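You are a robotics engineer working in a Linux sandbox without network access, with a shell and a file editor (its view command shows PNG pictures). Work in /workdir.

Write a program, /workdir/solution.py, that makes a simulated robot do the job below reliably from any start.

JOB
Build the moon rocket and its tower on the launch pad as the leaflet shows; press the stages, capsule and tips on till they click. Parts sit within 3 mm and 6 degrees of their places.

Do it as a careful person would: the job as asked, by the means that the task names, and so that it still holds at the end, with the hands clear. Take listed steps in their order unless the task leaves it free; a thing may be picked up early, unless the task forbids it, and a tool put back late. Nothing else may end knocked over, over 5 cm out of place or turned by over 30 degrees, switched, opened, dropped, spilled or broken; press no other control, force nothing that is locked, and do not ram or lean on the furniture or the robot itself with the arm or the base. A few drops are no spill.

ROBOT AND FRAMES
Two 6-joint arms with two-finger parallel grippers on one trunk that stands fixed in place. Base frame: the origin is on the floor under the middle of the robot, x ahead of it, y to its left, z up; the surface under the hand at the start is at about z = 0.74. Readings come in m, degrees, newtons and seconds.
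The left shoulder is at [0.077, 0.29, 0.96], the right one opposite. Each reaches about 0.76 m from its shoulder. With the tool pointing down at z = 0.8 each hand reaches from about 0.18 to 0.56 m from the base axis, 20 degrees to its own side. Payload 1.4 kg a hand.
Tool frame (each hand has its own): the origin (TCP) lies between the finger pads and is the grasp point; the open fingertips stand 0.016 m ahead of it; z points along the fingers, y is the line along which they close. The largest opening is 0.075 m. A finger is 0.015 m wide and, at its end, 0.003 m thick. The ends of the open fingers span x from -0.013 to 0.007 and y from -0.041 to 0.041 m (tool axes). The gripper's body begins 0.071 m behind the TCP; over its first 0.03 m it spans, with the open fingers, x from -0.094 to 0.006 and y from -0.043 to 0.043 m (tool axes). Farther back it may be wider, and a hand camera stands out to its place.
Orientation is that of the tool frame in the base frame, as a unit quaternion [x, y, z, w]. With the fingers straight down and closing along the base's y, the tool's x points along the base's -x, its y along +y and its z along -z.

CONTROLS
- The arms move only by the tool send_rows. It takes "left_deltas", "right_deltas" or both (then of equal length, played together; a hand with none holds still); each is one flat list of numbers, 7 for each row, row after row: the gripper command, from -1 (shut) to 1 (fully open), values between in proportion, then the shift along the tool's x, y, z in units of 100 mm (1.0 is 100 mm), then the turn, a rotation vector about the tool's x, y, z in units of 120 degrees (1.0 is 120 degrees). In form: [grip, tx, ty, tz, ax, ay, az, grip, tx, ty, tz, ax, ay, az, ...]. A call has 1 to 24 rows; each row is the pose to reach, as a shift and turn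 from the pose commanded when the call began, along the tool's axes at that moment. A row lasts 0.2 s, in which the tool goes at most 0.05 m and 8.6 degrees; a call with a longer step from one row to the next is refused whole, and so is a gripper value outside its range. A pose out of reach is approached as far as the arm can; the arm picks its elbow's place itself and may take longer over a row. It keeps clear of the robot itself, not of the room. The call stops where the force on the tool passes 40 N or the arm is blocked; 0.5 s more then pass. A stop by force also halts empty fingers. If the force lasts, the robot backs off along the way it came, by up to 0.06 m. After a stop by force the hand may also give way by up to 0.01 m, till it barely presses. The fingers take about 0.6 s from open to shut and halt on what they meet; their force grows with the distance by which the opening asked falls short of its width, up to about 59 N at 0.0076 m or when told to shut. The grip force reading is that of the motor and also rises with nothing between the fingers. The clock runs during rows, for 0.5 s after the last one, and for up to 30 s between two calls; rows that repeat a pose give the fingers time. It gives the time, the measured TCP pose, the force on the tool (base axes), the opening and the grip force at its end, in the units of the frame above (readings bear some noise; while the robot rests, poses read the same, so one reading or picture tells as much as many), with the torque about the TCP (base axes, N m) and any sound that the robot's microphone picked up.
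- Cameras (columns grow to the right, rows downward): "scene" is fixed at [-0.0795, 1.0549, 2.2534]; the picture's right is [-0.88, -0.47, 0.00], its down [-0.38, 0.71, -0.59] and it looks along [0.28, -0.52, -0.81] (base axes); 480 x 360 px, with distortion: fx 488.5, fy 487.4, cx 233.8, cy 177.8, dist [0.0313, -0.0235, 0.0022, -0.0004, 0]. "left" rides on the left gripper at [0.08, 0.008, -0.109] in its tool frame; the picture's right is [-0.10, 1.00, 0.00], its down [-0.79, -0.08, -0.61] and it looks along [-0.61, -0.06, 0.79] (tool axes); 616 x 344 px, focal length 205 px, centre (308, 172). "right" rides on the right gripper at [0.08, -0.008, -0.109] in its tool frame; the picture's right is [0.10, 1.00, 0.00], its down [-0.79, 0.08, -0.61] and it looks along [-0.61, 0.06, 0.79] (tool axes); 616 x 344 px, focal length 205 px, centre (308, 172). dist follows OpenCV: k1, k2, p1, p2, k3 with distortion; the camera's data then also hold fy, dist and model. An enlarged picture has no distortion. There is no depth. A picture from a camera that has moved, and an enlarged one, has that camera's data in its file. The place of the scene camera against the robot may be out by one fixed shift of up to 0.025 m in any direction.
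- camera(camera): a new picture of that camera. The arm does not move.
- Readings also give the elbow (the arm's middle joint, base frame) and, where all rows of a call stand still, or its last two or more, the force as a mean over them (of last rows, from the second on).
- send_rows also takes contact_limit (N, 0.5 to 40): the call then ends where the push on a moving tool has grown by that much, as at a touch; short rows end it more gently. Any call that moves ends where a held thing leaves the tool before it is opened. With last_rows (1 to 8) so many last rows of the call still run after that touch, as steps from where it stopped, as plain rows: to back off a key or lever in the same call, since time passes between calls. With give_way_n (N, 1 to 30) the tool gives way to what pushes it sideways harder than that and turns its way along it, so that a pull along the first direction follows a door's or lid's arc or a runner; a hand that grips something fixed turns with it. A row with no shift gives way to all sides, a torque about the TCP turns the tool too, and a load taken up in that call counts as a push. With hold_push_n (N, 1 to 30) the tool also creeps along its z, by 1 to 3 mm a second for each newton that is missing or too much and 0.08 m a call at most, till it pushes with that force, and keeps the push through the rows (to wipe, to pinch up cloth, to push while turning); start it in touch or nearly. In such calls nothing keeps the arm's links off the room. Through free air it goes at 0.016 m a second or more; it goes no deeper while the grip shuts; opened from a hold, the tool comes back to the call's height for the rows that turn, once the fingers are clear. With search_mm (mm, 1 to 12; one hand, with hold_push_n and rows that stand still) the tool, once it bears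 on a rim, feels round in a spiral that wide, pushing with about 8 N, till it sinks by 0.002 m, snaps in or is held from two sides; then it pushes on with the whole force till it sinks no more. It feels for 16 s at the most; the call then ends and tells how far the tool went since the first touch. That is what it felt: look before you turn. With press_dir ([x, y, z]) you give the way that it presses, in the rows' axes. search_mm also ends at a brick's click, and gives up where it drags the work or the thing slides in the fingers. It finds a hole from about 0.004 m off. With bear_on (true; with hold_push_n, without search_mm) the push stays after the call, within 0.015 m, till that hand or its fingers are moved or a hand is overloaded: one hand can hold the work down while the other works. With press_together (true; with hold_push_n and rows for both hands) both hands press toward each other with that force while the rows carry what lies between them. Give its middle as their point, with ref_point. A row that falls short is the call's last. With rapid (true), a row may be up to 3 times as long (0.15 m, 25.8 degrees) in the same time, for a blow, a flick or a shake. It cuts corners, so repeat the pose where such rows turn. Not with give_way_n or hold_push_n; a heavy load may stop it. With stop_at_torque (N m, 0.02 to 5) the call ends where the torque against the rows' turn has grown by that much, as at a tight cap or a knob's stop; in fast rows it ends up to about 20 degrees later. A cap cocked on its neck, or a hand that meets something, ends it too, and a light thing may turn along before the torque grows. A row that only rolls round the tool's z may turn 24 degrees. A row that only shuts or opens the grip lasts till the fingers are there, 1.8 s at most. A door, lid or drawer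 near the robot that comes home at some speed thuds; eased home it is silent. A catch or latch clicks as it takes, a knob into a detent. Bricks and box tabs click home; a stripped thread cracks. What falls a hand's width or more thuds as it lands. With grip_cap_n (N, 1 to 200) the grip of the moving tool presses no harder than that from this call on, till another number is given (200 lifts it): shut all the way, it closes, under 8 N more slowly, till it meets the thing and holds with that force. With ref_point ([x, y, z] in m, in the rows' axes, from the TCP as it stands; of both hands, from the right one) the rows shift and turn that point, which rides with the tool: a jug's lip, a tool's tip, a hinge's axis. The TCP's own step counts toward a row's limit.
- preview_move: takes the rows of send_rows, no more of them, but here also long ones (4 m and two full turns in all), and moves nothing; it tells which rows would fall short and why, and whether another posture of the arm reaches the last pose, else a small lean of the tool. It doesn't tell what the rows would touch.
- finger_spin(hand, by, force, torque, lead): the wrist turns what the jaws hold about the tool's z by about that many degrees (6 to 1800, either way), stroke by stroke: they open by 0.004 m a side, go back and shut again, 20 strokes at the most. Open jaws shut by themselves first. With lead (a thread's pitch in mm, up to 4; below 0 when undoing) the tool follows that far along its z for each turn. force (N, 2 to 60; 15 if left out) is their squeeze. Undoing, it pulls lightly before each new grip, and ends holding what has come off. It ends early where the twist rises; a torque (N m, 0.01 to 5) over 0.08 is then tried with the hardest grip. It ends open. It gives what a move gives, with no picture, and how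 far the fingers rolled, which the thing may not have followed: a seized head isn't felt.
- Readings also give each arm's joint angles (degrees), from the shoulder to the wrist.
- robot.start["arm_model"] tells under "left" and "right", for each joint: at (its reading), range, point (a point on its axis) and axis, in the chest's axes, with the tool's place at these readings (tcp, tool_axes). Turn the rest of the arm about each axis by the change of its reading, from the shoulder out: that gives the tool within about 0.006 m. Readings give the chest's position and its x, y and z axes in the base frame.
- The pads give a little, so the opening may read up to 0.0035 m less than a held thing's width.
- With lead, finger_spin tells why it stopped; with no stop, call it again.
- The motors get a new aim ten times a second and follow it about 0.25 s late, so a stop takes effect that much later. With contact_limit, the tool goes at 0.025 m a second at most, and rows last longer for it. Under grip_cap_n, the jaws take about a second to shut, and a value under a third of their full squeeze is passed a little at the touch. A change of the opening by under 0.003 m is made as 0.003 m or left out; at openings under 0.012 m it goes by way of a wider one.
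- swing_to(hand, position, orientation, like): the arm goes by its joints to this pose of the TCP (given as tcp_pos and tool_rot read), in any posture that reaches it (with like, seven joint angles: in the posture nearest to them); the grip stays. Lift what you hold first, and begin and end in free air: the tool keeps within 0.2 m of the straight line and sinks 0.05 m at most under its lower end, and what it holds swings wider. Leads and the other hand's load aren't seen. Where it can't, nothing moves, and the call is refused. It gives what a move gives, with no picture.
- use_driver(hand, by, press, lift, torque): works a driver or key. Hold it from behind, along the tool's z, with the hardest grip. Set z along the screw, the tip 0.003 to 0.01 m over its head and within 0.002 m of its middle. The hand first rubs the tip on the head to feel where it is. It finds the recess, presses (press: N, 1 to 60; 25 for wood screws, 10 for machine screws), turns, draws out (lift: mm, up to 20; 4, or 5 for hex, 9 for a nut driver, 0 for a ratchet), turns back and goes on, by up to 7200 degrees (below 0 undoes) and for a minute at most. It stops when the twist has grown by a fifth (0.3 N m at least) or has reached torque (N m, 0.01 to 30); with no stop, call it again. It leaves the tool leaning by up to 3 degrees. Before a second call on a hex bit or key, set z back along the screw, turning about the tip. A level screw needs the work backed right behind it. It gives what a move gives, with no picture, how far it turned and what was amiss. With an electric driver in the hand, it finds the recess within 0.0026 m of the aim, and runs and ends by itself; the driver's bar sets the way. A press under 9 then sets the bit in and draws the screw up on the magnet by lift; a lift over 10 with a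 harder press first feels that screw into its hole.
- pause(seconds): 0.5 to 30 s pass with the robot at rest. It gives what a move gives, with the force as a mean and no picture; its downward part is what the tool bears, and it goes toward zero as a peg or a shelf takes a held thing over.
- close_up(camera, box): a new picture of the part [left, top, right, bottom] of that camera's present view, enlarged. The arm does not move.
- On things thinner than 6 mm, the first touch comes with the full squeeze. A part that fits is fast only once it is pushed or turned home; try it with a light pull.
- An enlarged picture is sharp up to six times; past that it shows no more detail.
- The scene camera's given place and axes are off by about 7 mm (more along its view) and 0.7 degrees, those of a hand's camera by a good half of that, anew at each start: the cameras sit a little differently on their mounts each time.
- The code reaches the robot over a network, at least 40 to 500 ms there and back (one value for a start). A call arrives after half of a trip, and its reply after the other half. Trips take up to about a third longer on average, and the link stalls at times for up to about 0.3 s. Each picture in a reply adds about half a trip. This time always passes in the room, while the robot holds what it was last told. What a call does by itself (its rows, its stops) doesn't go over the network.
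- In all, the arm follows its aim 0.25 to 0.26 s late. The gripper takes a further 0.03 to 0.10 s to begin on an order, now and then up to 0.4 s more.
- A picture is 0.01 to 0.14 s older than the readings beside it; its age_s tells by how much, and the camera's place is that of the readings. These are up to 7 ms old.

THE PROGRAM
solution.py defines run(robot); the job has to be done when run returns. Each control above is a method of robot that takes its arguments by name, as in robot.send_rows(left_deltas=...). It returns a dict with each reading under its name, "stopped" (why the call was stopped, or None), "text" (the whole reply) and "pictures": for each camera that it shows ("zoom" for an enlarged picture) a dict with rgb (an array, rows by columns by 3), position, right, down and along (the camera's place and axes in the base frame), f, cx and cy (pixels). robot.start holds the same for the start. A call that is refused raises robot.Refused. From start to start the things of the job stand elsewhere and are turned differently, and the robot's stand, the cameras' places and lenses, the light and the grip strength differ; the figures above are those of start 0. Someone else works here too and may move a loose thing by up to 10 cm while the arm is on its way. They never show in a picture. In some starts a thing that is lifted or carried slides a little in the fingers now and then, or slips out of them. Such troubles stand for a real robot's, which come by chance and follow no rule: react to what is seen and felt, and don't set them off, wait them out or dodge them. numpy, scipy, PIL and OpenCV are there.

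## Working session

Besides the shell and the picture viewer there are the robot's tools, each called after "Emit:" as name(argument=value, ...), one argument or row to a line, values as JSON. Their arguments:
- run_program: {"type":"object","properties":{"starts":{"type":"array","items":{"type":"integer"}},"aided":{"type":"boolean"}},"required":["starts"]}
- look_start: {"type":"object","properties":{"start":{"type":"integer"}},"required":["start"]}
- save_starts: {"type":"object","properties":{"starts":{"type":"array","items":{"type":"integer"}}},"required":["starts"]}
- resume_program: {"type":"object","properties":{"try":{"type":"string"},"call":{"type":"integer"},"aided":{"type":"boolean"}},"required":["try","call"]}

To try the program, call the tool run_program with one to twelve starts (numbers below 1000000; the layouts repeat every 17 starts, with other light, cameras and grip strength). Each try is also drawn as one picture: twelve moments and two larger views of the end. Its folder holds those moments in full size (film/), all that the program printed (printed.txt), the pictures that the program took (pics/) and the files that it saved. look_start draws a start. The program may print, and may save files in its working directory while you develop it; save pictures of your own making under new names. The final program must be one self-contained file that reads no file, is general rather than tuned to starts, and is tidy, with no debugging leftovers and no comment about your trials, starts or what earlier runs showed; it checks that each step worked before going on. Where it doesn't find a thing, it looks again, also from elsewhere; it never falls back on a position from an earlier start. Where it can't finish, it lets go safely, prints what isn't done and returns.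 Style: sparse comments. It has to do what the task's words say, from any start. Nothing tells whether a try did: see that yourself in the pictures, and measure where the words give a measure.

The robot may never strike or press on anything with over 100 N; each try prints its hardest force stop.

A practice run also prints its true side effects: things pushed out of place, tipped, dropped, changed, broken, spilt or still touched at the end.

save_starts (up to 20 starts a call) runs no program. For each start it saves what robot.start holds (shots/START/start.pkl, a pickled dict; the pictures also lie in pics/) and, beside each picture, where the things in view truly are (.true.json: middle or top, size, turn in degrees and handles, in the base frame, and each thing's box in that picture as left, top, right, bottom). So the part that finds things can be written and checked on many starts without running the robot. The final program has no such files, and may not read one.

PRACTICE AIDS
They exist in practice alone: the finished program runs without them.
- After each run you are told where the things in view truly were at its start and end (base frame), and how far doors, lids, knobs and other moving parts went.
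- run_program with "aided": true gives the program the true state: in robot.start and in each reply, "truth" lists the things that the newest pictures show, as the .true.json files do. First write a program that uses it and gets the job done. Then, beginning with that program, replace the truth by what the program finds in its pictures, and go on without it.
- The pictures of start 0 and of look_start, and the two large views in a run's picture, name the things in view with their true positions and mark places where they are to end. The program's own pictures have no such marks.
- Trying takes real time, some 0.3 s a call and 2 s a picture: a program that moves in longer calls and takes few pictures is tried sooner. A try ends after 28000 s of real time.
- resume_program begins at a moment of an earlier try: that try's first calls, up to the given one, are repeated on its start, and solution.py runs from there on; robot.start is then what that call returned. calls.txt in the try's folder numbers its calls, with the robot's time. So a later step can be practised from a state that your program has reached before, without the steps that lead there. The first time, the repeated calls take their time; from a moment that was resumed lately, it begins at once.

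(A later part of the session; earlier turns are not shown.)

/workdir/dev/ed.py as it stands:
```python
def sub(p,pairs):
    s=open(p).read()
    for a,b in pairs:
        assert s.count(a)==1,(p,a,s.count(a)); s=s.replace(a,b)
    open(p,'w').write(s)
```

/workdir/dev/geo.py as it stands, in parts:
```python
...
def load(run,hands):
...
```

```bash
cd /workdir/dev; cat shapes.py devrun.py sol_dev.py ed.py tools.py
```

```text
from vis import *
from scipy.spatial import ConvexHull
from scipy.stats import theilslopes


class Shape:
    """A rigid body made of turned and flat-faced pieces, given in millimetres."""

    def __init__(self):
        self.solids, self.cones, self.rows, self.holes = [], [], [], []

    def line(self, a, b, n1, n2=None, step=2.0):
        a, b = np.array(a, float), np.array(b, float)
        k = max(1, int(round(norm(b - a) / step)))
        P = a + (b - a) * (np.arange(k)[:, None] + 0.5) / k
        self.rows.append(np.c_[P * MM, np.tile(np.r_[unit(b - a), unit(n1), unit(n1 if n2 is None else n2)], (k, 1))])
        return self

    def circle(self, r, z, n1, n2=None, at=(0, 0), keep=None, step=2.0):
        """n1 and n2 are the (outward, upward) normals of the faces that meet in the circle."""
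        a = np.linspace(0, 2 * np.pi, max(16, int(2 * np.pi * r / step)), endpoint=False) + 0.05
        out = np.c_[np.cos(a), np.sin(a), 0 * a]
        P = out * r + (*at, z)
        rows = np.c_[P * MM, np.cross(EZ, out), unit(out * n1[0] + EZ * n1[1]), unit(out * (n2 or n1)[0] + EZ * (n2 or n1)[1])]
        self.rows.append(rows if keep is None else rows[keep(P)])
        return self

    def solid(self, points):
        planes = np.unique(np.round(ConvexHull(np.array(points, float) * MM).equations, 6), axis=0)
        self.solids.append((planes, np.array(points, float) * MM))
        return self

    def lathe(self, profile, at=(0, 0), smooth=25, keep=None):
        """The profile runs from the bottom to the top as (radius, height) pairs."""
        p = np.array([(0, profile[0][1]), *profile, (0, profile[-1][1])], float)
        d = unit(np.diff(p, axis=0))
        n = np.c_[d[:, 1], -d[:, 0]]
        ring = np.c_[np.cos(np.arange(12) * np.pi / 6), np.sin(np.arange(12) * np.pi / 6)]
        piece = []
        for i in range(1, len(p) - 1):
            if d[i - 1] @ d[i] < np.cos(rad(smooth)):
                self.circle(p[i, 0], p[i, 1], tuple(n[i - 1]), tuple(n[i]), at, keep)
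            if p[i + 1, 1] > p[i, 1]:
                self.cones.append(np.r_[at, p[i], p[i + 1]] * MM)
            piece.append(np.c_[ring * p[i, 0] + at, np.full(12, p[i, 1])])
            if i == len(p) - 2 or d[i - 1, 0] * d[i, 1] - d[i - 1, 1] * d[i, 0] < -1e-6:
                if np.ptp(np.vstack(piece)[:, 2]) > 0:
                    self.solid(np.vstack(piece))
                piece = piece[-1:]
        return self

    def prism(self, outline, axis, low, high, edges=True):
        """A convex outline, counter-clockwise about the given coordinate axis, drawn out along it."""
        ends = [np.roll(np.c_[np.full(len(outline), c), outline], axis, 1) for c in (low, high)]
        e = np.eye(3)[axis]
        side = unit(np.cross(np.roll(ends[0], -1, 0) - ends[0], e))
        for i in range(len(outline) if edges else 0):
            self.line(ends[0][i], ends[1][i], side[i - 1], side[i])
            for V, n in zip(ends, (-e, e)):
                self.line(V[i], V[(i + 1) % len(V)], side[i], n)
        return self.solid(np.vstack(ends))

    def box(self, x0, x1, y0, y1, z0, z1, edges=True):
        return self.prism([(x0, y0), (x1, y0), (x1, y1), (x0, y1)], 2, z0, z1, edges)

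    def hole(self, r, top, at=(0, 0)):
        self.holes.append(np.r_[at, r] * MM)
        return self.circle(r, top, (0, 1), at=at).circle(r, 0, (0, -1), at=at)

    def loop(self, corners, z, n=EZ):
        for a, b in zip(corners, corners[1:] + corners[:1]):
            self.line((*a, z), (*b, z), n)
        return self

    def done(self):
        self.edges = np.vstack(self.rows) if self.rows else np.zeros((0, 12))
        self.cones = np.array(self.cones).reshape(-1, 6)
        self.planes = np.vstack([s[0] for s in self.solids]).astype(np.float32)
        self.first = np.cumsum([0] + [len(s[0]) for s in self.solids[:-1]])
        self.points = np.vstack([s[1] for s in self.solids])
        self.low, self.high = self.points.min(0), self.points.max(0)
        self.middle = (self.low + self.high) / 2
        self.radius = norm(self.points - self.middle, axis=1).max()
        return self

    def distance(self, P):
        """A lower bound of each point's distance from the body; below 0 inside."""
        d = np.asarray(P, np.float32) @ self.planes[:, :3].T + self.planes[:, 3]
        d = np.maximum.reduceat(d, self.first, axis=-1).min(-1)
        for x, y, r in self.holes:
            d = np.maximum(d, r - np.hypot(P[..., 0] - x, P[..., 1] - y))
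        return d

    def hides(self, P, eye, slack=0.0004):
        """Which of the points lie behind the body as seen from the eye; all in the body's frame."""
        out = np.zeros(len(P), bool)
        d = P - eye
        t = np.clip((d @ (self.middle - eye)) / (d * d).sum(1), 0, 1)
        near = norm(eye + d * t[:, None] - self.middle, axis=1) < self.radius + max(0, -slack)
        if near.any():
            a = P[near].astype(np.float32) @ self.planes[:, :3].T + (self.planes[:, 3] + np.float32(slack))
            b = self.planes[:, :3] @ eye.astype(np.float32) + (self.planes[:, 3] + np.float32(slack))
            with np.errstate(divide='ignore', invalid='ignore'):
                t = a / (a - b)
            enter = np.maximum.reduceat(np.where(a > 0, np.where(b > 0, 2, t), 0), self.first, axis=1)
            leave = np.minimum.reduceat(np.where((b > 0) & (a <= 0), t, 1), self.first, axis=1)
            out[near] = (enter < leave).any(1)
        return out

    def outline(self, eye):
        """Points and directions of the edges and contours that face the eye."""
        E = self.edges
        to_eye = unit(eye - E[:, :3])
        facing = np.maximum((E[:, 6:9] * to_eye).sum(1), (E[:, 9:12] * to_eye).sum(1)) > 0.03
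        P, D = [E[facing, :3]], [E[facing, 3:6]]
        for x, y, r0, z0, r1, z1 in self.cones:
            c = (r0 + (r1 - r0) * (eye[2] - z0) / (z1 - z0)) / np.hypot(eye[0] - x, eye[1] - y)
            if abs(c) < 0.98:
                k = max(1, int(np.hypot(z1 - z0, r1 - r0) / 0.0015))
                for a in np.arctan2(eye[1] - y, eye[0] - x) + np.array([-1, 1]) * np.arccos(c):
                    A, B = (np.array([x + r * np.cos(a), y + r * np.sin(a), z]) for r, z in ((r0, z0), (r1, z1)))
                    P.append(A + (B - A) * (np.arange(k)[:, None] + 0.5) / k)
                    D.append(np.tile(unit(B - A), (k, 1)))
        return np.vstack(P), np.vstack(D)


class Group:
    """Shapes that move as one; their poses are given in the group's frame."""

    def __init__(self, members, middle):
        self.members, self.middle = members, middle

    def outline(self, eye):
        lines = [(T, *shape.outline(apply(inv(T), eye))) for shape, T in self.members]
        return np.vstack([apply(T, P) for T, P, _ in lines]), np.vstack([D @ T[:3, :3].T for T, _, D in lines])

    def hides(self, P, eye):
        return np.any([shape.hides(apply(inv(T), P), apply(inv(T), eye)) for shape, T in self.members], 0)


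def visible_outline(shape, T, view, others=(), most=400):
    eye = view.T[:3, 3]
    P, D = shape.outline(apply(inv(T), eye))
    W = apply(T, P)
    uv = view.project(W)
    keep = np.nonzero((uv > 3).all(1) & (uv < (view.w - 4, view.h - 4)).all(1) & ((W - eye) @ view.T[:3, 2] > 0.02))[0]
    keep = keep[np.linspace(0, len(keep) - 1, min(len(keep), 2 * most)).astype(int)]
    keep = keep[~shape.hides(P[keep], apply(inv(T), eye))]
    for other, To, *slack in (*others, *view.near):
        keep = keep[~other.hides(apply(inv(To), W[keep]), apply(inv(To), eye), *slack)]
    keep = keep[np.linspace(0, len(keep) - 1, min(len(keep), most)).astype(int)]
    return P[keep], D[keep]


def edge_profiles(view, uv, n, reach):
    """Edge strength along each normal, within reach pixels either way; also the step between samples."""
    step = max(1.0, reach / 7)
    image = view.blurred(step)
    k = np.arange(-int(np.ceil(reach / step)) - 2, int(np.ceil(reach / step)) + 3) * step
    at = (uv[:, None] + n[:, None] * k[:, None]).astype(np.float32)
    side = (n[:, None, ::-1] * (1, -1) * 1.3 * step).astype(np.float32)
    v = sum(cv2.remap(image, at + s * side, None, cv2.INTER_LINEAR, borderMode=cv2.BORDER_REPLICATE) for s in (-1, 0, 1)) / 3
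    level = cv2.blur(v, (7, 1), borderType=cv2.BORDER_REPLICATE)[:, 1:-1] + 18
    g = (v[:, 2:] - v[:, :-2]) / level
    mean = g.mean(2)
    return np.sqrt(mean ** 2 + 3 * ((g - mean[..., None]) ** 2).sum(2)), k[1:-1], step


def find_edges(view, uv, n, reach):
    """Offsets and strengths of the three best edges on each normal."""
    g, k, step = edge_profiles(view, uv, n, reach)
    a, b, c = g[:, :-2], g[:, 1:-1], g[:, 2:]
    peak = np.where((b >= a) & (b > c), b, 0)
    offset = k[1:-1] + step * 0.5 * (a - c) / np.minimum(a - 2 * b + c, -1e-6)
    best = np.argsort(-peak, axis=1)[:, :3]
    peak, offset = np.take_along_axis(peak, best, 1), np.take_along_axis(offset, best, 1)
    power = peak ** 2 / (peak ** 2 + 0.07 ** 2) * np.sqrt(peak / (peak.max(1, keepdims=True) + 1e-6))
    return np.where(peak > 0, offset, 0), power


def edge_rows(shape, T, view, P, D):
    W = apply(T, P)
    uv = view.project(W)
    tangent = view.project(W + 1e-4 * D @ T[:3, :3].T) - uv
    n = unit(tangent)[:, ::-1] * (1, -1)
    Pc = apply(inv(view.T), W)
    g = np.c_[n, -(n * Pc[:, :2]).sum(1) / Pc[:, 2]] * (view.f / Pc[:, 2:]) @ view.T[:3, :3].T
    seen = np.clip(norm(tangent, axis=1) / 1e-4 * Pc[:, 2] / view.f, 0, 1)
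    return uv, n, np.c_[g, np.cross(W - apply(T, shape.middle), g)], seen


class Fit:
    def __init__(self, T, score, count, cov):
        self.T, self.score, self.count, self.cov = T, score, count, cov


def fit_pose(shape, T, views, spread=(0.01,) * 3 + (0.2,) * 3, reach=0.005, others=(), most=300, axes=None, fine=2.5):
    """Moves the shape till its outline lies on the pictures' edges. spread: how far the first guess may be out."""
    T0, centre = T, shape.middle
    A = np.kron(np.eye(2), np.eye(3) if axes is None else axes)
    prior = A @ np.diag(np.asarray(spread, float) ** -2) @ A.T
    scale = [v.f / norm(apply(T, centre) - v.T[:3, 3]) for v in views]
    steps = max(1, int(np.ceil(np.log(max(reach * max(scale) / fine, 1.01)) / np.log(1.7))))
    H, hit, count = prior, 0.0, 0.0
    for it in range(steps + 2):
        if it in (0, 2, steps):
            samples = [visible_outline(shape, T, v, others, most if it >= steps else most // 2) for v in views]
        J, offset, power, width, seen = [], [], [], [], []
        for v, (P, D), s in zip(views, samples, scale):
            if len(P) > 5:
                px = max(fine, reach * s / 1.7 ** it) if it < steps else fine
                uv, n, rows, w = edge_rows(shape, T, v, P, D)
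                o, p = find_edges(v, uv, n, px)
                J.append(rows), offset.append(o), power.append(p), width.append(np.full(len(P), px)), seen.append(w)
        if not J:
            return Fit(T0, 0.0, 0, np.linalg.inv(prior))
        J, offset, power, width, seen = map(np.concatenate, (J, offset, power, width, seen))
        back = gap(T @ shift(*centre), T0 @ shift(*centre))
        x = np.zeros(6)
        for narrow in (0.6, 0.4, 0.28, 0.22):
            sigma = width * narrow
            like = power * np.exp(-0.5 * ((offset - (J @ x)[:, None]) / sigma[:, None]) ** 2)
            total = like.sum(1)
            w = seen * total / (total + 0.15) / (sigma ** 2 + 0.5) / 6
            H = prior + (J.T * w) @ J
            x = np.linalg.solve(H, prior @ back + J.T @ (w * (like * offset).sum(1) / (total + 1e-9)))
        T = moved(T @ shift(*centre), x) @ shift(*-centre)
        hit = (power * np.exp(-0.5 * ((offset - (J @ x)[:, None]) / 0.8) ** 2)).max(1) @ seen
        count = seen.sum()
    return Fit(T, hit / max(count, 1), count, np.linalg.inv(H))
"""Development wrapper: tracing, overlays and checkpoints round the real program."""
import os,sys,json,pickle,time,traceback,io
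os.environ['OMP_NUM_THREADS']=os.environ['OPENBLAS_NUM_THREADS']='1'
import job as J, arm as A, tools, cv2, numpy as np
from job import *
cv2.setNumThreads(1)
np.set_printoptions(precision=1,suppress=True,linewidth=200)
class Spy:
    def __init__(s,robot): s.robot=robot; s.start=robot.start; s.n=0; s.truth={}; s.Refused=robot.Refused; s.t=0
    def __getattr__(s,name):
        f=getattr(s.robot,name)
        def call(**k):
            s.n+=1; r=f(**k); s.last=r; s.t=r.get('time',s.t)
            if r.get('truth'): s.truth=r['truth']
            if name in('send_rows','pause'):
                t=[l for l in r['text'].split('\n') if not l.startswith(('left_','right_','time','chest','left ','right '))]
                if r['stopped'] or t: log('   !!',r['stopped'],t)
            return r
        return call
OUT=None; SPY=None; CFG={}
def log(*a):
    print('%4d'%SPY.n,*a,file=OUT,flush=True)
def mm(v): return np.r_[v[:3]*1000,deg(v[3:])] if len(v)==6 else np.asarray(v)*1000
KINDS={k.name:k for k in KIT}; SHAPES={id(k.shape):k.name for k in KIT}
class P(pickle.Pickler):
    def persistent_id(s,o):
        if isinstance(o,Kind): return ('k',o.name)
        if isinstance(o,Step): return ('s',STEPS.index(o))
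        if isinstance(o,Spy): return ('r',0)
class U(pickle.Unpickler):
    def persistent_load(s,p): return {'k':lambda:KINDS[p[1]],'s':lambda:STEPS[p[1]],'r':lambda:SPY}[p[0]]()
def wrapm(cls,name,before=None,after=None):
    f=getattr(cls,name)
    def g(*a,**k):
        if before: before(*a,**k)
        r=f(*a,**k)
        if after: after(r,*a,**k)
        return r
    setattr(cls,name,g)
def truth_of(name,near):
    from t4 import NAME
    th=SPY.truth if isinstance(SPY.truth,list) else SPY.truth.get('things',[])
    c=[t for t in th if t['name'] in NAME and NAME[t['name']].name==name]
    if not c: return ''
    t=min(c,key=lambda t:norm(near-t['centre'])); return 'true %s y%s t%s'%(mm(np.array(t['centre'])-near),t['yaw'],t['tilt'])
def install():
    os.makedirs('ov',exist_ok=True); os.makedirs('ck',exist_ok=True)
    def fitted(r,shape,T,views,*a,**k):
        who=sys._getframe(2).f_code.co_name; name=SHAPES.get(id(shape),'group')
        log('  fit',who,name,'sc %.2f n %d'%(r.score,r.count),'d',mm(gap(T@shift(*shape.middle),r.T@shift(*shape.middle))),'sd',mm(np.sqrt(np.diag(r.cov)))[:3],truth_of(name,apply(r.T,shape.middle)))
        oth=a[2] if len(a)>2 else k.get('others',())
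        cv2.imwrite('ov/%04d_%s_%s.jpg'%(SPY.n,who,name.replace(' ','')),tools.draw(views[-1],[(shape,r.T)],1,0.8,oth),[1,80])
        if CFG.get('keep'):
            vs=[v.posed(v.T) for v in views]
            for v in vs: v.cache={}
            with open('ov/%04d_%s_%s.pkl'%(SPY.n,who,name.replace(' ','')),'wb') as f: P(f).dump((shape,T,vs,a,k))
    wrapm(J,'fit_pose',after=fitted)
    def ck(job,*a,**k):
        with open('ck/%d.pkl'%SPY.n,'wb') as f: P(f).dump(job)
    def planned(m,job,thing,*a,**k):
        tilt=lambda T:deg(np.arccos(-T[2,2]))*(1 if T[2,0]>0 else -1)
        log('PLAN t%.0f cpu%.0f'%(SPY.t,time.process_time()),thing.kind.name,mm(thing.T[:3,3]),m and '%s cost %.1f w%.0f tilt %.0f->%.0f %s H%s'%(m.arm.hand,m.cost,m.width*1000,tilt(m.start@m.H),tilt(m.end@m.H),'seat' if m.rest is None else 'rest %s %.0f'%(mm(m.rest[:3,3]),deg(np.arccos(m.rest[2,2]))),mm(m.H[:3,3])))
    wrapm(Job,'plan',ck,planned)
    for n in ('seat','set_down','seek','bear_down'): wrapm(Job,n,lambda job,*a,n=n,**k:log(n))
    def at(tag):
        def f(r,arm,T,*a,**k): log('  '+tag,'err',mm(gap(T,arm.tool())),'F',arm.force,'w %.1f'%(arm.width*1000),*([np.array(a[0])[-1]] if tag=='push' else []))
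        return f
    for n in ('line','settle','push'): wrapm(Arm,n,after=at(n))
    wrapm(Arm,'grip',after=lambda r,arm,*a,**k:log('  grip %.1f -> %.1f'%(arm.opening*1000,arm.width*1000),'f',SPY.last[arm.hand+'_gripper_force']))
    wrapm(Job,'go',after=lambda r,job,arm,*a,**k:log('  go',arm.hand,deg(arm.q).round()))
    wrapm(Arm,'recalibrate',after=lambda r,arm,vs:log('  cal n%d'%len(arm.cal.seen),mm(gap(vs[0].T,r[0].T))))
    wrapm(Job,'lower',after=lambda r,job,arm,aim,step:log('LOWER',step.kind.name,r,mm(gap(aim,arm.tool()@arm.hold))))
    wrapm(Job,'search',after=lambda r,job,*a:log('SEARCH',[(t.kind.name,mm(t.T[:3,3]).round(),round(deg(np.arccos(t.T[2,2].clip(-1,1))))) for t in r] if len(r)<5 else len(r),'lost',[t.kind.name for t in job.things if t.lost]))
    wrapm(Job,'confirm',after=lambda r,job,arm,thing,step,c:log('DONE',step.kind.name,c))
    wrapm(Setback,'__init__',lambda s,*a:log('SETBACK',*a))
def run(robot,main):
    global OUT,SPY
    OUT=open('trace.txt','w'); SPY=Spy(robot)
    if os.path.exists('/workdir/dev/cfg.json'): CFG.update(json.load(open('/workdir/dev/cfg.json')))
    install(); job=None
    if robot.start.get('time',1)>0.01:
        job=U(open(CFG['resume'],'rb')).load(); SPY.n=int(os.path.basename(CFG['resume'])[:-4])
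    try: main(SPY,job,CFG)
    except Exception:
        traceback.print_exc(file=OUT); print(traceback.format_exc()[-400:])
    pickle.dump(A.LOG,open('log.pkl','wb'))
    log('END t%.0f cpu%.0f'%(SPY.t,time.process_time()))
import sys
sys.path.insert(0,'/workdir/dev')
import devrun
from job import *
def main(robot,job,cfg):
    if job is None:
        job=Job(robot); job.survey()
    for step in STEPS[:cfg.get('steps',99)]:
        job.do(step)
    job.clear_way()
def run(robot): devrun.run(robot,main)
def sub(p,pairs):
    s=open(p).read()
    for a,b in pairs:
        assert s.count(a)==1,(p,a,s.count(a)); s=s.replace(a,b)
    open(p,'w').write(s)
from vis import *
import pickle,time,sys
sys.path.insert(0,'/workdir')
from mont import mont
np.set_printoptions(precision=2,suppress=True,linewidth=170)
def ortho(v,x0,x1,y0,y1,z,res):
    X,Y=np.meshgrid(np.arange(x1,x0,-res),np.arange(y1,y0,-res),indexing='ij')
    uv=v.project(np.stack([X,Y,X*0+z],-1)).astype(np.float32)
    return cv2.remap(v.rgb,uv[...,0],uv[...,1],cv2.INTER_CUBIC)[:,:,::-1].copy()
def gridlines(im,x0,x1,y0,y1,res,step=0.1):
    for x in np.arange(np.ceil(x0/step)*step,x1,step):
        r=int(round((x1-x)/res)); cv2.line(im,(0,r),(im.shape[1],r),(255,0,255),1); cv2.putText(im,'%.2f'%x,(2,r-2),0,0.4,(255,0,0),1)
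    for y in np.arange(np.ceil(y0/step)*step,y1,step):
        c=int(round((y1-y)/res)); cv2.line(im,(c,0),(c,im.shape[0]),(255,0,255),1); cv2.putText(im,'%.2f'%y,(c+2,12),0,0.4,(255,0,0),1)
    return im
def plane_view(v,F,u0,u1,w0,w1,res,step=0.01,gamma=0.7,lines=True):
    """rectify on the x-z plane of frame F: x to the right, z up"""
    U,W=np.meshgrid(np.arange(u0,u1,res),np.arange(w1,w0,-res))
    uv=v.project(apply(F,np.stack([U,U*0,W],-1))).astype(np.float32)
    im=cv2.remap(v.rgb,uv[...,0],uv[...,1],cv2.INTER_CUBIC)[:,:,::-1]
    im=np.ascontiguousarray((255*(im/255.)**gamma).astype(np.uint8)); o=im.copy()
    for x in np.arange(np.ceil(u0/step)*step,u1,step):
        c=int(round((x-u0)/res)); cv2.line(o,(c,0),(c,im.shape[0] if lines else 8),(255,0,255),1); cv2.putText(im,'%g'%round(x*1000),(c+1,10),0,0.35,(255,0,0),1)
    for z in np.arange(np.ceil(w0/step)*step,w1,step):
        r=int(round((w1-z)/res)); cv2.line(o,(0,r),(im.shape[1] if lines else 8,r),(255,0,255),1); cv2.putText(im,'%g'%round(z*1000),(1,r-1),0,0.35,(255,0,0),1)
    return cv2.addWeighted(im,0.7,o,0.3,0)
from shapes import *
def draw(v,items,scale=1,gamma=0.8,others=()):
    im=np.ascontiguousarray((255*(v.rgb[:,:,::-1]/255.)**gamma).astype(np.uint8))
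    if scale!=1: im=cv2.resize(im,None,fx=scale,fy=scale,interpolation=cv2.INTER_CUBIC)
    for k,(s,T) in enumerate(items):
        P,D=visible_outline(s,T,v,list(others)+[o for j,o in enumerate(items) if j!=k],1500)
        for p in (v.project(apply(T,P))+0.5)*scale-0.5: cv2.circle(im,(int(p[0]*16),int(p[1]*16)),10,(255,0,255),-1,cv2.LINE_AA,4)
    return im
```

```bash
cd /workdir/dev; cat kin.py vis.py
```

```text
import numpy as np
from scipy.spatial.transform import Rotation as Rot

rad, deg = np.radians, np.degrees
norm = np.linalg.norm
EX, EY, EZ = np.eye(3)
MM = 0.001


def unit(v):
    v = np.asarray(v, float)
    return v / np.maximum(norm(v, axis=-1, keepdims=True), 1e-12)


def rotv(v):
    return Rot.from_rotvec(np.asarray(v, float)).as_matrix()


def logr(R):
    return Rot.from_matrix(R).as_rotvec()


def turn(axis, angle):
    """Rotation (4x4) about the coordinate axis 0, 1 or 2; the angle may be an array."""
    angle = np.asarray(angle, float)
    T = np.zeros(angle.shape + (4, 4))
    i, j = (axis + 1) % 3, (axis + 2) % 3
    T[..., axis, axis] = T[..., 3, 3] = 1
    T[..., i, i] = T[..., j, j] = np.cos(angle)
    T[..., j, i] = np.sin(angle)
    T[..., i, j] = -np.sin(angle)
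    return T


def pose(R=None, p=(0, 0, 0)):
    R, p = np.eye(3) if R is None else np.asarray(R), np.asarray(p, float)
    T = np.zeros(np.broadcast_shapes(R.shape[:-2], p.shape[:-1]) + (4, 4))
    T[..., :3, :3], T[..., :3, 3], T[..., 3, 3] = R, p, 1
    return T


def shift(x=0.0, y=0.0, z=0.0):
    return pose(None, np.stack(np.broadcast_arrays(x, y, z), -1))


def inv(T):
    Rt = np.swapaxes(T[..., :3, :3], -1, -2)
    return pose(Rt, -(Rt @ T[..., :3, 3:])[..., 0])


def apply(T, P):
    return np.asarray(P) @ np.swapaxes(T[..., :3, :3], -1, -2) + (T[..., None, :3, 3] if T.ndim > 2 else T[:3, 3])


def twist(v):
    return pose(rotv(v[3:]), v[:3])


def gap(A, B):
    """Shift and rotation vector, in world axes, that take the pose A to B."""
    return np.r_[B[:3, 3] - A[:3, 3], logr(B[:3, :3] @ A[:3, :3].T)]


def moved(T, v):
    return pose(rotv(v[3:]) @ T[:3, :3], T[:3, 3] + v[:3])


def frame_z(z, x_hint, p):
    z = unit(z)
    y = unit(np.cross(z, x_hint))
    return pose(np.stack([np.cross(y, z), y, z + 0 * y], -1), p)


def wrap(a, period=2 * np.pi):
    return (a + period / 2) % period - period / 2


UPPER, FORE, FORE_OFF, WRIST, TOOL, TOOL_OFF = 0.264, 0.245, 0.06, 0.0737, 0.1666, 0.044
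BASE = {'left': np.array([0.06, 0.3, 0.96]), 'right': np.array([0.06, -0.3, 0.96])}
SIDE = {'left': 1, 'right': -1}
Q_MIN, Q_MAX = rad([-148, -88, 16, -88, -88, -118]), rad([148, 118, 175, 88, 88, 118])
AXES = (2, 1, 1, 1, 0, 2)
LINKS = [shift(0.02), shift(z=UPPER), shift(-FORE_OFF, 0, FORE), shift(z=WRIST), shift(z=TOOL), shift(TOOL_OFF)]


def frames(hand, q):
    """Frames of the six joints (yaw, shoulder, elbow, pitch, side, roll) and of the TCP."""
    T, out = pose(None, BASE[hand]), []
    for j in range(6):
        T = T @ turn(AXES[j], q[..., j])
        out.append(T)
        T = T @ LINKS[j]
    return out + [T]


def fk(hand, q):
    return frames(hand, q)[-1]


def jacobian(hand, q, point=None):
    F = frames(hand, q)
    point = F[6][:3, 3] if point is None else point
    axes = np.array([F[j][:3, AXES[j]] for j in range(6)])
    return np.vstack([np.cross(axes, point - np.array([f[:3, 3] for f in F[:6]])).T, axes.T])


def ik(hand, T):
    """Joint angles, elbow up; NaN where the pose is out of reach."""
    z = T[..., :3, 2]
    w = T[..., :3, 3] - TOOL_OFF * T[..., :3, 0] - TOOL * z - BASE[hand]
    yaw = np.arctan2(w[..., 1], w[..., 0])
    ahead = z[..., 0] * np.cos(yaw) + z[..., 1] * np.sin(yaw)
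    side = np.arcsin(np.clip(z[..., 0] * np.sin(yaw) - z[..., 1] * np.cos(yaw), -1, 1))
    pitch = wrap(np.arctan2(ahead, z[..., 2]) - 2.2) + 2.2
    r = np.hypot(w[..., 0], w[..., 1]) - 0.02 - WRIST * np.sin(pitch)
    h = w[..., 2] - WRIST * np.cos(pitch)
    fore = np.hypot(FORE, FORE_OFF)
    c = (r * r + h * h - UPPER ** 2 - fore ** 2) / (2 * UPPER * fore)
    bend = np.where(np.abs(c) <= 1, np.arccos(np.clip(c, -1, 1)), np.nan)
    shoulder = np.arctan2(r, h) - np.arctan2(fore * np.sin(bend), UPPER + fore * c)
    elbow = bend + np.arctan2(FORE_OFF, FORE)
    M = inv(turn(2, yaw) @ turn(1, pitch) @ turn(0, side)) @ T
    return np.stack([yaw, shoulder, elbow, pitch - shoulder - elbow, side, np.arctan2(M[..., 1, 0], M[..., 0, 0])], -1)


def joint_room(q):
    return np.nan_to_num(np.minimum(q - Q_MIN, Q_MAX - q), nan=-1).min(-1)


def read_joints(reply, hand):
    """Joint angles from the joint readings and the finer TCP reading together."""
    s, a = SIDE[hand], reply[hand + '_joint angles']
    q = rad([-s * a[0], a[1], a[3], a[4], s * (90 - a[5]), -s * a[6]])
    T = pose(Rot.from_quat(reply[hand + '_tool_rot']).as_matrix(), reply[hand + '_tcp_pos'])
    weight = np.repeat([10.0, 0.5], 3)
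    A = np.vstack([jacobian(hand, q) * weight[:, None], np.eye(6)])
    return q + np.linalg.lstsq(A, np.r_[gap(fk(hand, q), T) * weight, np.zeros(6)], rcond=None)[0]


LINK_MASS = np.array([0, 1.47, 0.98, 0.47, 0.4, 0.8])
PLAY = rad([0.19, 0.04, 0.04, 0.08, 0.06, 0.03])
MOUNT = {'left': twist([0.0796, 0.0087, -0.1102, -0.4963, -0.5476, 1.602]),
         'right': twist([0.0802, -0.0074, -0.1096, -0.5335, -0.4836, 1.4146])}


def leeway(hand, q):
    """How far the posture is from the ends of the joints and from the trunk, as an angle."""
    F = frames(hand, q)
    lens = (F[6] @ MOUNT[hand])[..., :3, 3]
    ahead = np.min([F[4][..., 0, 3], F[5][..., 0, 3], lens[..., 0] + np.maximum(0, lens[..., 2] - 0.88)], 0) - 0.18
    return np.fmin(joint_room(q), np.minimum(4 * ahead, rad(142) - q[..., 2]))


def weight_torque(hand, q):
    F = frames(hand, q)
    P = np.stack([f[..., :3, 3] for f in F[:6]], -2)
    axes = np.stack([f[..., :3, k] for f, k in zip(F, AXES)], -2)
    centres = (P + np.roll(P, -1, -2)) / 2
    centres[..., 4, :] = P[..., 4, :] + 0.02 * F[5][..., :3, 2]
    centres[..., 5, :] = P[..., 4, :] + 0.07 * F[5][..., :3, 2] + 0.01 * F[5][..., :3, 0]
    beyond = np.triu(np.ones((6, 6))) * LINK_MASS
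    lever = beyond @ centres - beyond.sum(1)[:, None] * P
    return 9.81 * (lever[..., 0] * axes[..., 1] - lever[..., 1] * axes[..., 0])


class Calibration:
    """Where an arm's camera truly is, given the readings; fitted to camera poses seen on the mat's grid.

    The unknowns: shift and turn of the arm's base, joint offsets, camera mount, sag under weight, play."""
    MEAN = np.r_[0, 0, -0.003, 0, rad(-0.8), 0, np.zeros(12), rad([0, 0.045, 0.05, 0.33, 0.75, 0.5]), -0.85 * PLAY]
    SPREAD = np.r_[0.02, 0.006, 0.004, rad([0.3, 0.6, 2.5]), rad([0.01, 0.5, 0.5, 2.2, 1.8, 1.8]), [0.004] * 3,
                   rad([0.5, 0.7, 0.7]), rad([0.001, 0.01, 0.03, 0.08, 0.15, 0.4]), rad([0.05, 0.02, 0.02, 0.02, 0.03, 0.02])]
    NOISE = np.r_[0.0004, 0.0005, 0.0004, rad([0.07, 0.07, 0.09])]

    def __init__(self, hand):
        self.hand, self.seen = hand, []
        self.mean, self.p, self.cov = self.MEAN.copy(), self.MEAN.copy(), np.diag(self.SPREAD ** 2)

    def base(self):
        return shift(*BASE[self.hand]) @ twist(self.p[:6]) @ shift(*-BASE[self.hand])

    def mount(self):
        return MOUNT[self.hand] @ twist(self.p[12:18])

    def bend(self, q, play=0):
        return self.p[6:12] + self.p[18:24] * weight_torque(self.hand, q) + self.p[24:30] * play

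    def camera(self, q, play=0):
        return self.base() @ fk(self.hand, q + self.bend(q, play)) @ self.mount()

    def slopes(self, q, play, C):
        J = jacobian(self.hand, q, C[:3, 3])
        base = np.eye(6)
        base[:3, 3:] = np.cross(np.eye(3), C[:3, 3] - BASE[self.hand]).T
        return np.hstack([base, J, np.kron(np.eye(2), C[:3, :3]), J * weight_torque(self.hand, q), J * play])

    def fit(self, first=False):
        for with_y in (0, 0, 1, 1) if first else (1, 1):
            H = np.diag(self.SPREAD ** -2.0)
            g = H @ (self.mean - self.p)
            rows = []
            for q, play, seen, x_period, cov in self.seen:
                C = self.camera(q, play)
                rows.append((gap(C, seen), self.slopes(q, play, C), x_period, cov))
            centre = np.angle(sum(np.exp(2j * np.pi * row[0][1] / 0.01) for row in rows)) / (2 * np.pi) * 0.01
            for e, J, x_period, cov in rows:
                e[0], e[1] = wrap(e[0], x_period), wrap(e[1] - centre, 0.01) + centre
                W = np.linalg.inv(cov + np.diag(self.NOISE ** 2 + np.eye(6)[1] * (1 - with_y)))
                if len(rows) > 7:
                    W /= np.sqrt(1 + e @ W @ e / 30)
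                H += J.T @ W @ J
                g += J.T @ W @ e
            self.cov = np.linalg.inv(H)
            self.p = self.p + self.cov @ g
import copy
import cv2
from kin import *

MAT_Z, TABLE_Z = 0.748, 0.74


class View:
    """A picture with its pinhole, the camera's pose T and the bodies near the lens that hide things."""

    def __init__(self, picture, T, cast):
        self.rgb, self.T, self.cast = np.ascontiguousarray(picture['rgb']), T, cast
        self.f, self.c = float(picture['f']), np.array([picture['cx'], picture['cy']], float) - 0.5
        self.h, self.w = self.rgb.shape[:2]
        self.near, self.cache = [], {}

    def blurred(self, step):
        level = int(round(np.log2(step) * 1.5))
        if level not in self.cache:
            self.cache[level] = cv2.GaussianBlur(self.rgb.astype(np.float32), (0, 0), 0.7 * 2 ** (level / 1.5))
        return self.cache[level]

    def posed(self, T):
        """The same picture, with the camera's pose given anew."""
        view = copy.copy(self)
        view.T, view.near = T, [(shape, T @ inv(self.T) @ Tn, slack) for shape, Tn, slack in self.near]
        return view

    def pix(self, Pc):
        return Pc[..., :2] / np.maximum(Pc[..., 2:], 1e-3) * self.f + self.c

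    def project(self, P):
        return self.pix((np.asarray(P) - self.T[:3, 3]) @ self.T[:3, :3])

    def sample(self, image, P):
        """What an image of this view's size holds where the points fall; 0 outside."""
        Pc = (np.asarray(P) - self.T[:3, 3]) @ self.T[:3, :3]
        u, v = np.moveaxis(np.rint(self.pix(Pc)).astype(int), -1, 0)
        inside = (u >= 0) & (u < self.w) & (v >= 0) & (v < self.h) & (Pc[..., 2] > 0)
        return image[v * inside, u * inside] * inside

    def paint(self, image, shape, T, value, rim=3):
        """Fills the shape's silhouette."""
        for _, points in shape.solids:
            P = apply(inv(self.T) @ T, points)
            front, back = P[P[:, 2] > 0.005], P[P[:, 2] <= 0.005]
            if len(front):
                cut = front[:, None] + (back - front[:, None]) * ((0.005 - front[:, None, 2:]) / (back[:, 2:] - front[:, None, 2:]))
                hull = cv2.convexHull(self.pix(np.vstack([front, cut.reshape(-1, 3)])).clip(-3e4, 3e4).round().astype(np.int32))
                cv2.fillConvexPoly(image, hull, value)
                if rim:
                    cv2.polylines(image, [hull], True, value, 2 * rim)
        return image

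    def rays(self, uv):
        uv = np.asarray(uv, float)
        return np.concatenate([(uv - self.c) / self.f, np.ones(uv.shape[:-1] + (1,))], -1)

    def on_plane(self, uv, z):
        d = self.rays(uv) @ self.T[:3, :3].T
        return self.T[:3, 3] + d * ((z - self.T[2, 3]) / np.minimum(d[..., 2:], -1e-3))


def green_mask(rgb):
    f = cv2.GaussianBlur(rgb, (0, 0), 1.5).astype(np.float32) + 4
    r, g, b = f[..., 0], f[..., 1], f[..., 2]
    return (g > 1.1 * r) & (g > 0.98 * b) & (g > 25)


def chroma(rgb):
    """Logarithms of red and of blue over green."""
    f = np.log(cv2.GaussianBlur(rgb.astype(np.float32), (0, 0), 1.2) + 4)
    return f[..., ::2] - f[..., 1:2]


def ridge_points(view):
    """Rays through the thin bright lines on the mat, the planes that hold those lines, and their strength."""
    g = cv2.GaussianBlur(np.log(view.rgb.astype(np.float32) @ np.float32([0.45, 0.35, 0.2]) + 30), (0, 0), 1.1)
    gy, gx = np.gradient(g)
    gxx, gyy, gxy = (cv2.Sobel(g, cv2.CV_32F, *order, ksize=3) / 4 for order in ((2, 0), (0, 2), (1, 1)))
    half = np.hypot((gxx - gyy) / 2, gxy)
    low = (gxx + gyy) / 2 - half
    angle = 0.5 * np.arctan2(-2 * gxy, gyy - gxx)
    nx, ny = np.cos(angle), np.sin(angle)
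    t = -(gx * nx + gy * ny) / np.minimum(low, -1e-6)
    mask = cv2.erode(green_mask(view.rgb).astype(np.uint8), np.ones((5, 5), np.uint8), borderValue=0) > 0
    ok = mask & (low < -0.003) & (np.abs(t) < 0.55) & (np.abs(low + 2 * half) < -0.6 * low)
    v, u = np.nonzero(ok)
    ray = view.rays(np.c_[u + (t * nx)[ok], v + (t * ny)[ok]])
    return ray, unit(np.cross(ray, np.c_[-ny[ok], nx[ok], 0 * u])), -low[ok], np.full(len(u), view.f)


def grid_pose(views, T0):
    """The camera's pose from the mat's grid: a line at every cm, a heavy one at every 5 cm of x. Also x's period and the doubt."""
    ray, normal, power, f = (np.concatenate(x) for x in zip(*map(ridge_points, views)))
    steep = -unit(ray @ T0[:3, :3].T)[:, 2]
    keep = np.nonzero((steep > 0.2) & (0.01 * f * steep ** 2 * norm(ray, axis=1) > 4 * (T0[2, 3] - MAT_Z)))[0]
    if len(keep) < 600:
        return None
    luck = np.minimum(power[keep], np.percentile(power[keep], 60)) * np.random.default_rng(0).random(len(keep))
    keep = keep[np.argsort(-luck)[:9000]]
    ray, normal, power, f = ray[keep], normal[keep], power[keep], f[keep]
    weight = np.minimum(power / np.median(power), 3)
    for trust in (0.03, 0.003, 0.0003):
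        R = T0[:3, :3]
        for scale in (0.15, 0.12, 0.1, 0.08, 0.06, 0.05, 0.04, 0.04):
            n = normal @ R.T
            axis = (np.abs(n[:, 0]) < np.abs(n[:, 1])).astype(int)
            along = np.eye(3)[1 - axis]
            e, J = (n * along).sum(1), np.cross(n, along)
            w = weight / (1 + (e / scale) ** 2) ** 2
            w /= w.sum()
            R = rotv(np.linalg.solve((J.T * w) @ J + trust * np.eye(3), trust * logr(T0[:3, :3] @ R.T) - J.T @ (w * e))) @ R
        ok = np.abs(e) < 0.15
        if min((axis[ok] == 0).sum(), (axis[ok] == 1).sum()) > 150:
            found = lay_grid(pose(R, T0[:3, 3]), ray[ok], axis[ok], weight[ok], f[ok], power[ok])
            if found and norm(gap(T0, found[0])[3:]) < rad(10):
                return found
    return None


def lay_grid(T0, ray, axis, weight, f, power):
    R, p, each = T0[:3, :3], T0[:3, 3], np.arange(len(ray))
    d = ray @ R.T
    flat, height = d[:, :2] / np.maximum(-d[:, 2:], 0.05), p[2] - MAT_Z
    sample = flat[::max(1, len(flat) // 150)]
    near = np.exp(-((flat - sample[:, None]) ** 2).sum(2) * (height / 0.06) ** 2) * weight / (1 + (flat ** 2).sum(1))
    centre = sample[np.argmax(np.minimum(near @ (axis == 0), near @ (axis == 1)))]
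    far = norm(flat - centre, axis=1) * height
    close = far < 0.11
    heights = np.maximum(height + np.arange(-0.035, 0.035, 0.001), 0.02)
    wave = np.exp(2j * np.pi * heights[:, None] * (flat - centre)[each, axis][close] / 0.01 - (far[close] / 0.055) ** 2) * weight[close]
    sums = np.stack([wave[:, axis[close] == k].sum(1) for k in (0, 1)], 1)
    best = np.argmax(np.abs(sums).sum(1))
    p = np.r_[p[:2] + wrap(-np.angle(sums[best]) / (2 * np.pi) * 0.01 - p[:2] - centre * heights[best], 0.01), MAT_Z + heights[best]]
    for reach in (0.05, 0.05, 0.06, 0.08, 0.1, 0.13, 0.17, 0.22, 0.3, 1, 1, 1):
        d = ray @ R.T
        d[:, 2] = np.minimum(d[:, 2], -0.05)
        s = (MAT_Z - p[2]) / d[:, 2]
        x = (p + d * s[:, None])[each, axis]
        e = wrap(x, 0.01)
        g = np.eye(3)[axis] - EZ * (d[each, axis] / d[:, 2])[:, None]
        J = np.c_[g, np.cross(d * s[:, None], g)]
        pixel = norm(g, axis=1) * np.maximum(s, 0.01) / f
        sigma = np.minimum(0.0015, pixel * 0.7 + (0.0006 if reach < 1 else 0.00005))
        w = weight * (far < reach) / (1 + (e / sigma) ** 2) ** 2 / pixel ** 2
        H = (J.T * w) @ J + np.diag([1e2] * 3 + [1e3] * 3)
        step = -np.linalg.solve(H, J.T @ (w * e))
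        p, R = p + step[:3], rotv(step[3:]) @ R
    hit = np.abs(e) < np.minimum(0.001, pixel + 0.0001)
    if np.average(hit, weights=weight) < 0.7 or np.diag(np.linalg.inv(H))[3:].max() > rad(0.1) ** 2:
        return None
    mass = np.bincount(np.round(x / 0.01).astype(int) % 5, power * hit * (axis == 0), 5)
    p[0] -= 0.01 * np.argmax(mass)
    return pose(R, p), 0.05 if mass.max() > 2 * np.sort(mass)[-2] else 0.01, 30 * np.linalg.inv(H)
```

```bash
cd /workdir/dev; python - <<'E'
from ed import sub
sub('devrun.py',[("if not l.startswith(('left_','right_','time','chest','left ','right '))]","if not l.startswith(('left_','right_','time','chest','left ','right ','stops so far'))]")])
E
cd /workdir/runs; grep -v 'stops so far' 025_start4/trace.txt | grep -E 'PLAN|LOWER|SETBACK|DONE|SEARCH|heard' | cut -c1-170 | tail -32; echo; grep -m3 'stops so far' 025_start4/trace.txt | cut -c1-400
```

```text
 140 PLAN t207 cpu20 fin [370.2 324.7 748. ] left cost 1.3 w4 tilt -8->-8 seat H[-0.   4.2 41.8]
 169 LOWER fin True [-0.2 -0.   1.2  0.  -0.  -0.3]
 175 DONE fin False
 175 PLAN t260 cpu21 booster pair [314.  198.9 748.1] right cost 1.2 w25 tilt -30->-30 seat H[ -0.   20.9 104.7]
 202 LOWER booster pair True [ 0.4  1.2 -0.7 -0.1 -0.2  0.1]
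 208 DONE booster pair False
 208 PLAN t315 cpu22 booster pair [589.9 269.7 748. ] left cost 1.3 w59 tilt -23->-23 seat H[ -3.2   0.  100.2]
 235 LOWER booster pair True [ 0.3 -0.2 -0.2 -0.  -0.1  0.2]
 241 DONE booster pair False
 241 PLAN t367 cpu24 first stage [444.7 290.  770.1] left cost 3.6 w44 tilt 33->-60 rest [430. 140. 748.] 0 H[-10.    0.   66.6]
 265 PLAN t409 cpu24 first stage [428.5 140.5 748. ] left cost 1.4 w44 tilt -23->-23 seat H[-3.2  0.  80.2]
 290 LOWER first stage True [ 1.4 -1.2  0.8  0.2 -0.3 -0.3]
 304    !! None ['heard: snap']
 309 DONE first stage True
 309 PLAN t481 cpu26 yoke [ 307.3 -165.9  748.2] left cost 2.1 w44 tilt -22->-23 seat H[-5.   1.3 20.8]
 337 LOWER yoke True [-0.3 -0.6 -0.2  0.1  0.1 -0. ]
 343 DONE yoke False
 343 PLAN t532 cpu29 booster tip [ 446.6 -207.8  762.8] right cost 3.9 w25 tilt -41->60 seat H[10.8  0.  18.4]
 371 LOWER booster tip True [-0.   1.1  0.6  0.4 -0.4 -0.1]
 374    !! None ['heard: snap']
 379 DONE booster tip True
 379 PLAN t595 cpu36 booster tip [ 612.8 -315.1  762.1] right cost 5.3 w25 tilt 16->4 rest [ 338.6 -144.9  762.8] 101 H[12.8  0.   4.6]
 402 PLAN t638 cpu38 booster tip [ 337.5 -145.9  762.8] left cost 3.6 w25 tilt -49->53 seat H[ 9.7  0.  19.7]
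 431 LOWER booster tip True [ 0.7 -0.3  1.2 -0.3 -0.2 -0.3]
 453 SETBACK the booster tip is not home
 453 PLAN t727 cpu41 booster tip [372.6  37.1 892.1] left cost 2.6 w25 tilt -14->-15 seat H[-4.3  0.  23.3]
 457 SETBACK the booster tip is not where it was
 477 SEARCH [] lost ['booster tip']
 498 SEARCH [] lost ['booster tip']
 519 SEARCH [] lost ['booster tip']
 539 SEARCH [] lost ['booster tip']
 559 SEARCH [] lost ['booster tip']
```

```bash
cd /workdir; ls; ls shots/0 shots/0/pics; python - <<'E'
import json,glob
f=glob.glob('/workdir/shots/0/**/*scene*.true.json',recursive=True)[0]
d=json.load(open(f))
th=d if isinstance(d,list) else d.get('things',d)
for t in th: print({k:v for k,v in t.items() if k not in('box',)})
E
```

```text
__pycache__
dev
mont.py
pics
runs
shots
solution.py
start0
shots/0:
pics
start.pkl

shots/0/pics:
000_left.json
000_left.png
000_left.true.json
000_right.json
000_right.png
000_right.true.json
000_scene.json
000_scene.png
000_scene.true.json
{'name': 'launch pad', 'centre': [0.565, 0.186, 0.764], 'size': [0.2, 0.15, 0.032], 'yaw': 5.0, 'tilt': 0, 'foot_top_z': [0.748, 0.78]}
{'name': 'tail unit', 'centre': [0.343, 0.381, 0.772], 'size': [0.044, 0.044, 0.048], 'yaw': -170.0, 'tilt': 0, 'foot_top_z': [0.748, 0.796]}
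{'name': 'tail fin', 'centre': [0.406, 0.377, 0.775], 'size': [0.008, 0.052, 0.055], 'yaw': -88.0, 'tilt': 0, 'foot_top_z': [0.748, 0.803]}
{'name': 'short booster pair', 'centre': [0.386, 0.156, 0.816], 'size': [0.025, 0.059, 0.137], 'yaw': -35.0, 'tilt': 0, 'foot_top_z': [0.748, 0.885]}
{'name': 'tail fin', 'centre': [0.404, 0.452, 0.775], 'size': [0.008, 0.052, 0.055], 'yaw': -87.0, 'tilt': 0, 'foot_top_z': [0.748, 0.803]}
{'name': 'short booster pair', 'centre': [0.598, 0.411, 0.816], 'size': [0.025, 0.059, 0.137], 'yaw': -99.0, 'tilt': 0, 'foot_top_z': [0.748, 0.885]}
{'name': 'booster yoke', 'centre': [0.372, -0.157, 0.755], 'size': [0.097, 0.059, 0.014], 'yaw': -66.0, 'tilt': 0, 'foot_top_z': [0.748, 0.762]}
{'name': 'launch tower', 'centre': [0.609, -0.052, 0.833], 'size': [0.022, 0.022, 0.17], 'yaw': -88.0, 'tilt': 0, 'foot_top_z': [0.748, 0.918]}
{'name': 'first stage', 'centre': [0.36, 0.505, 0.77], 'size': [0.044, 0.044, 0.11], 'yaw': -134.0, 'tilt': 90, 'foot_top_z': [0.745, 0.794]}
{'name': 'red booster tip', 'centre': [0.34, -0.307, 0.751], 'size': [0.025, 0.025, 0.035], 'yaw': -85.0, 'tilt': 101, 'foot_top_z': [0.736, 0.767]}
{'name': 'red booster tip', 'centre': [0.642, -0.12, 0.759], 'size': [0.025, 0.025, 0.035], 'yaw': -95.0, 'tilt': 101, 'foot_top_z': [0.742, 0.777]}
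{'name': 'red booster tip', 'centre': [0.659, 0.011, 0.759], 'size': [0.025, 0.025, 0.035], 'yaw': -23.0, 'tilt': 101, 'foot_top_z': [0.742, 0.777]}
{'name': 'red booster tip', 'centre': [0.457, -0.273, 0.759], 'size': [0.025, 0.025, 0.035], 'yaw': 168.0, 'tilt': 101, 'foot_top_z': [0.741, 0.778]}
{'name': 'second stage', 'centre': [0.657, -0.186, 0.768], 'size': [0.044, 0.044, 0.055], 'yaw': -68.0, 'tilt': 98, 'foot_top_z': [0.741, 0.794]}
{'name': 'crew capsule', 'centre': [0.52, -0.119, 0.765], 'size': [0.035, 0.035, 0.034], 'yaw': 49.0, 'tilt': 0, 'foot_top_z': [0.748, 0.782]}
{'name': 'nose spike', 'centre': [0.521, -0.032, 0.755], 'size': [0.015, 0.015, 0.031], 'yaw': -18.0, 'tilt': 90, 'foot_top_z': [0.747, 0.764]}
```

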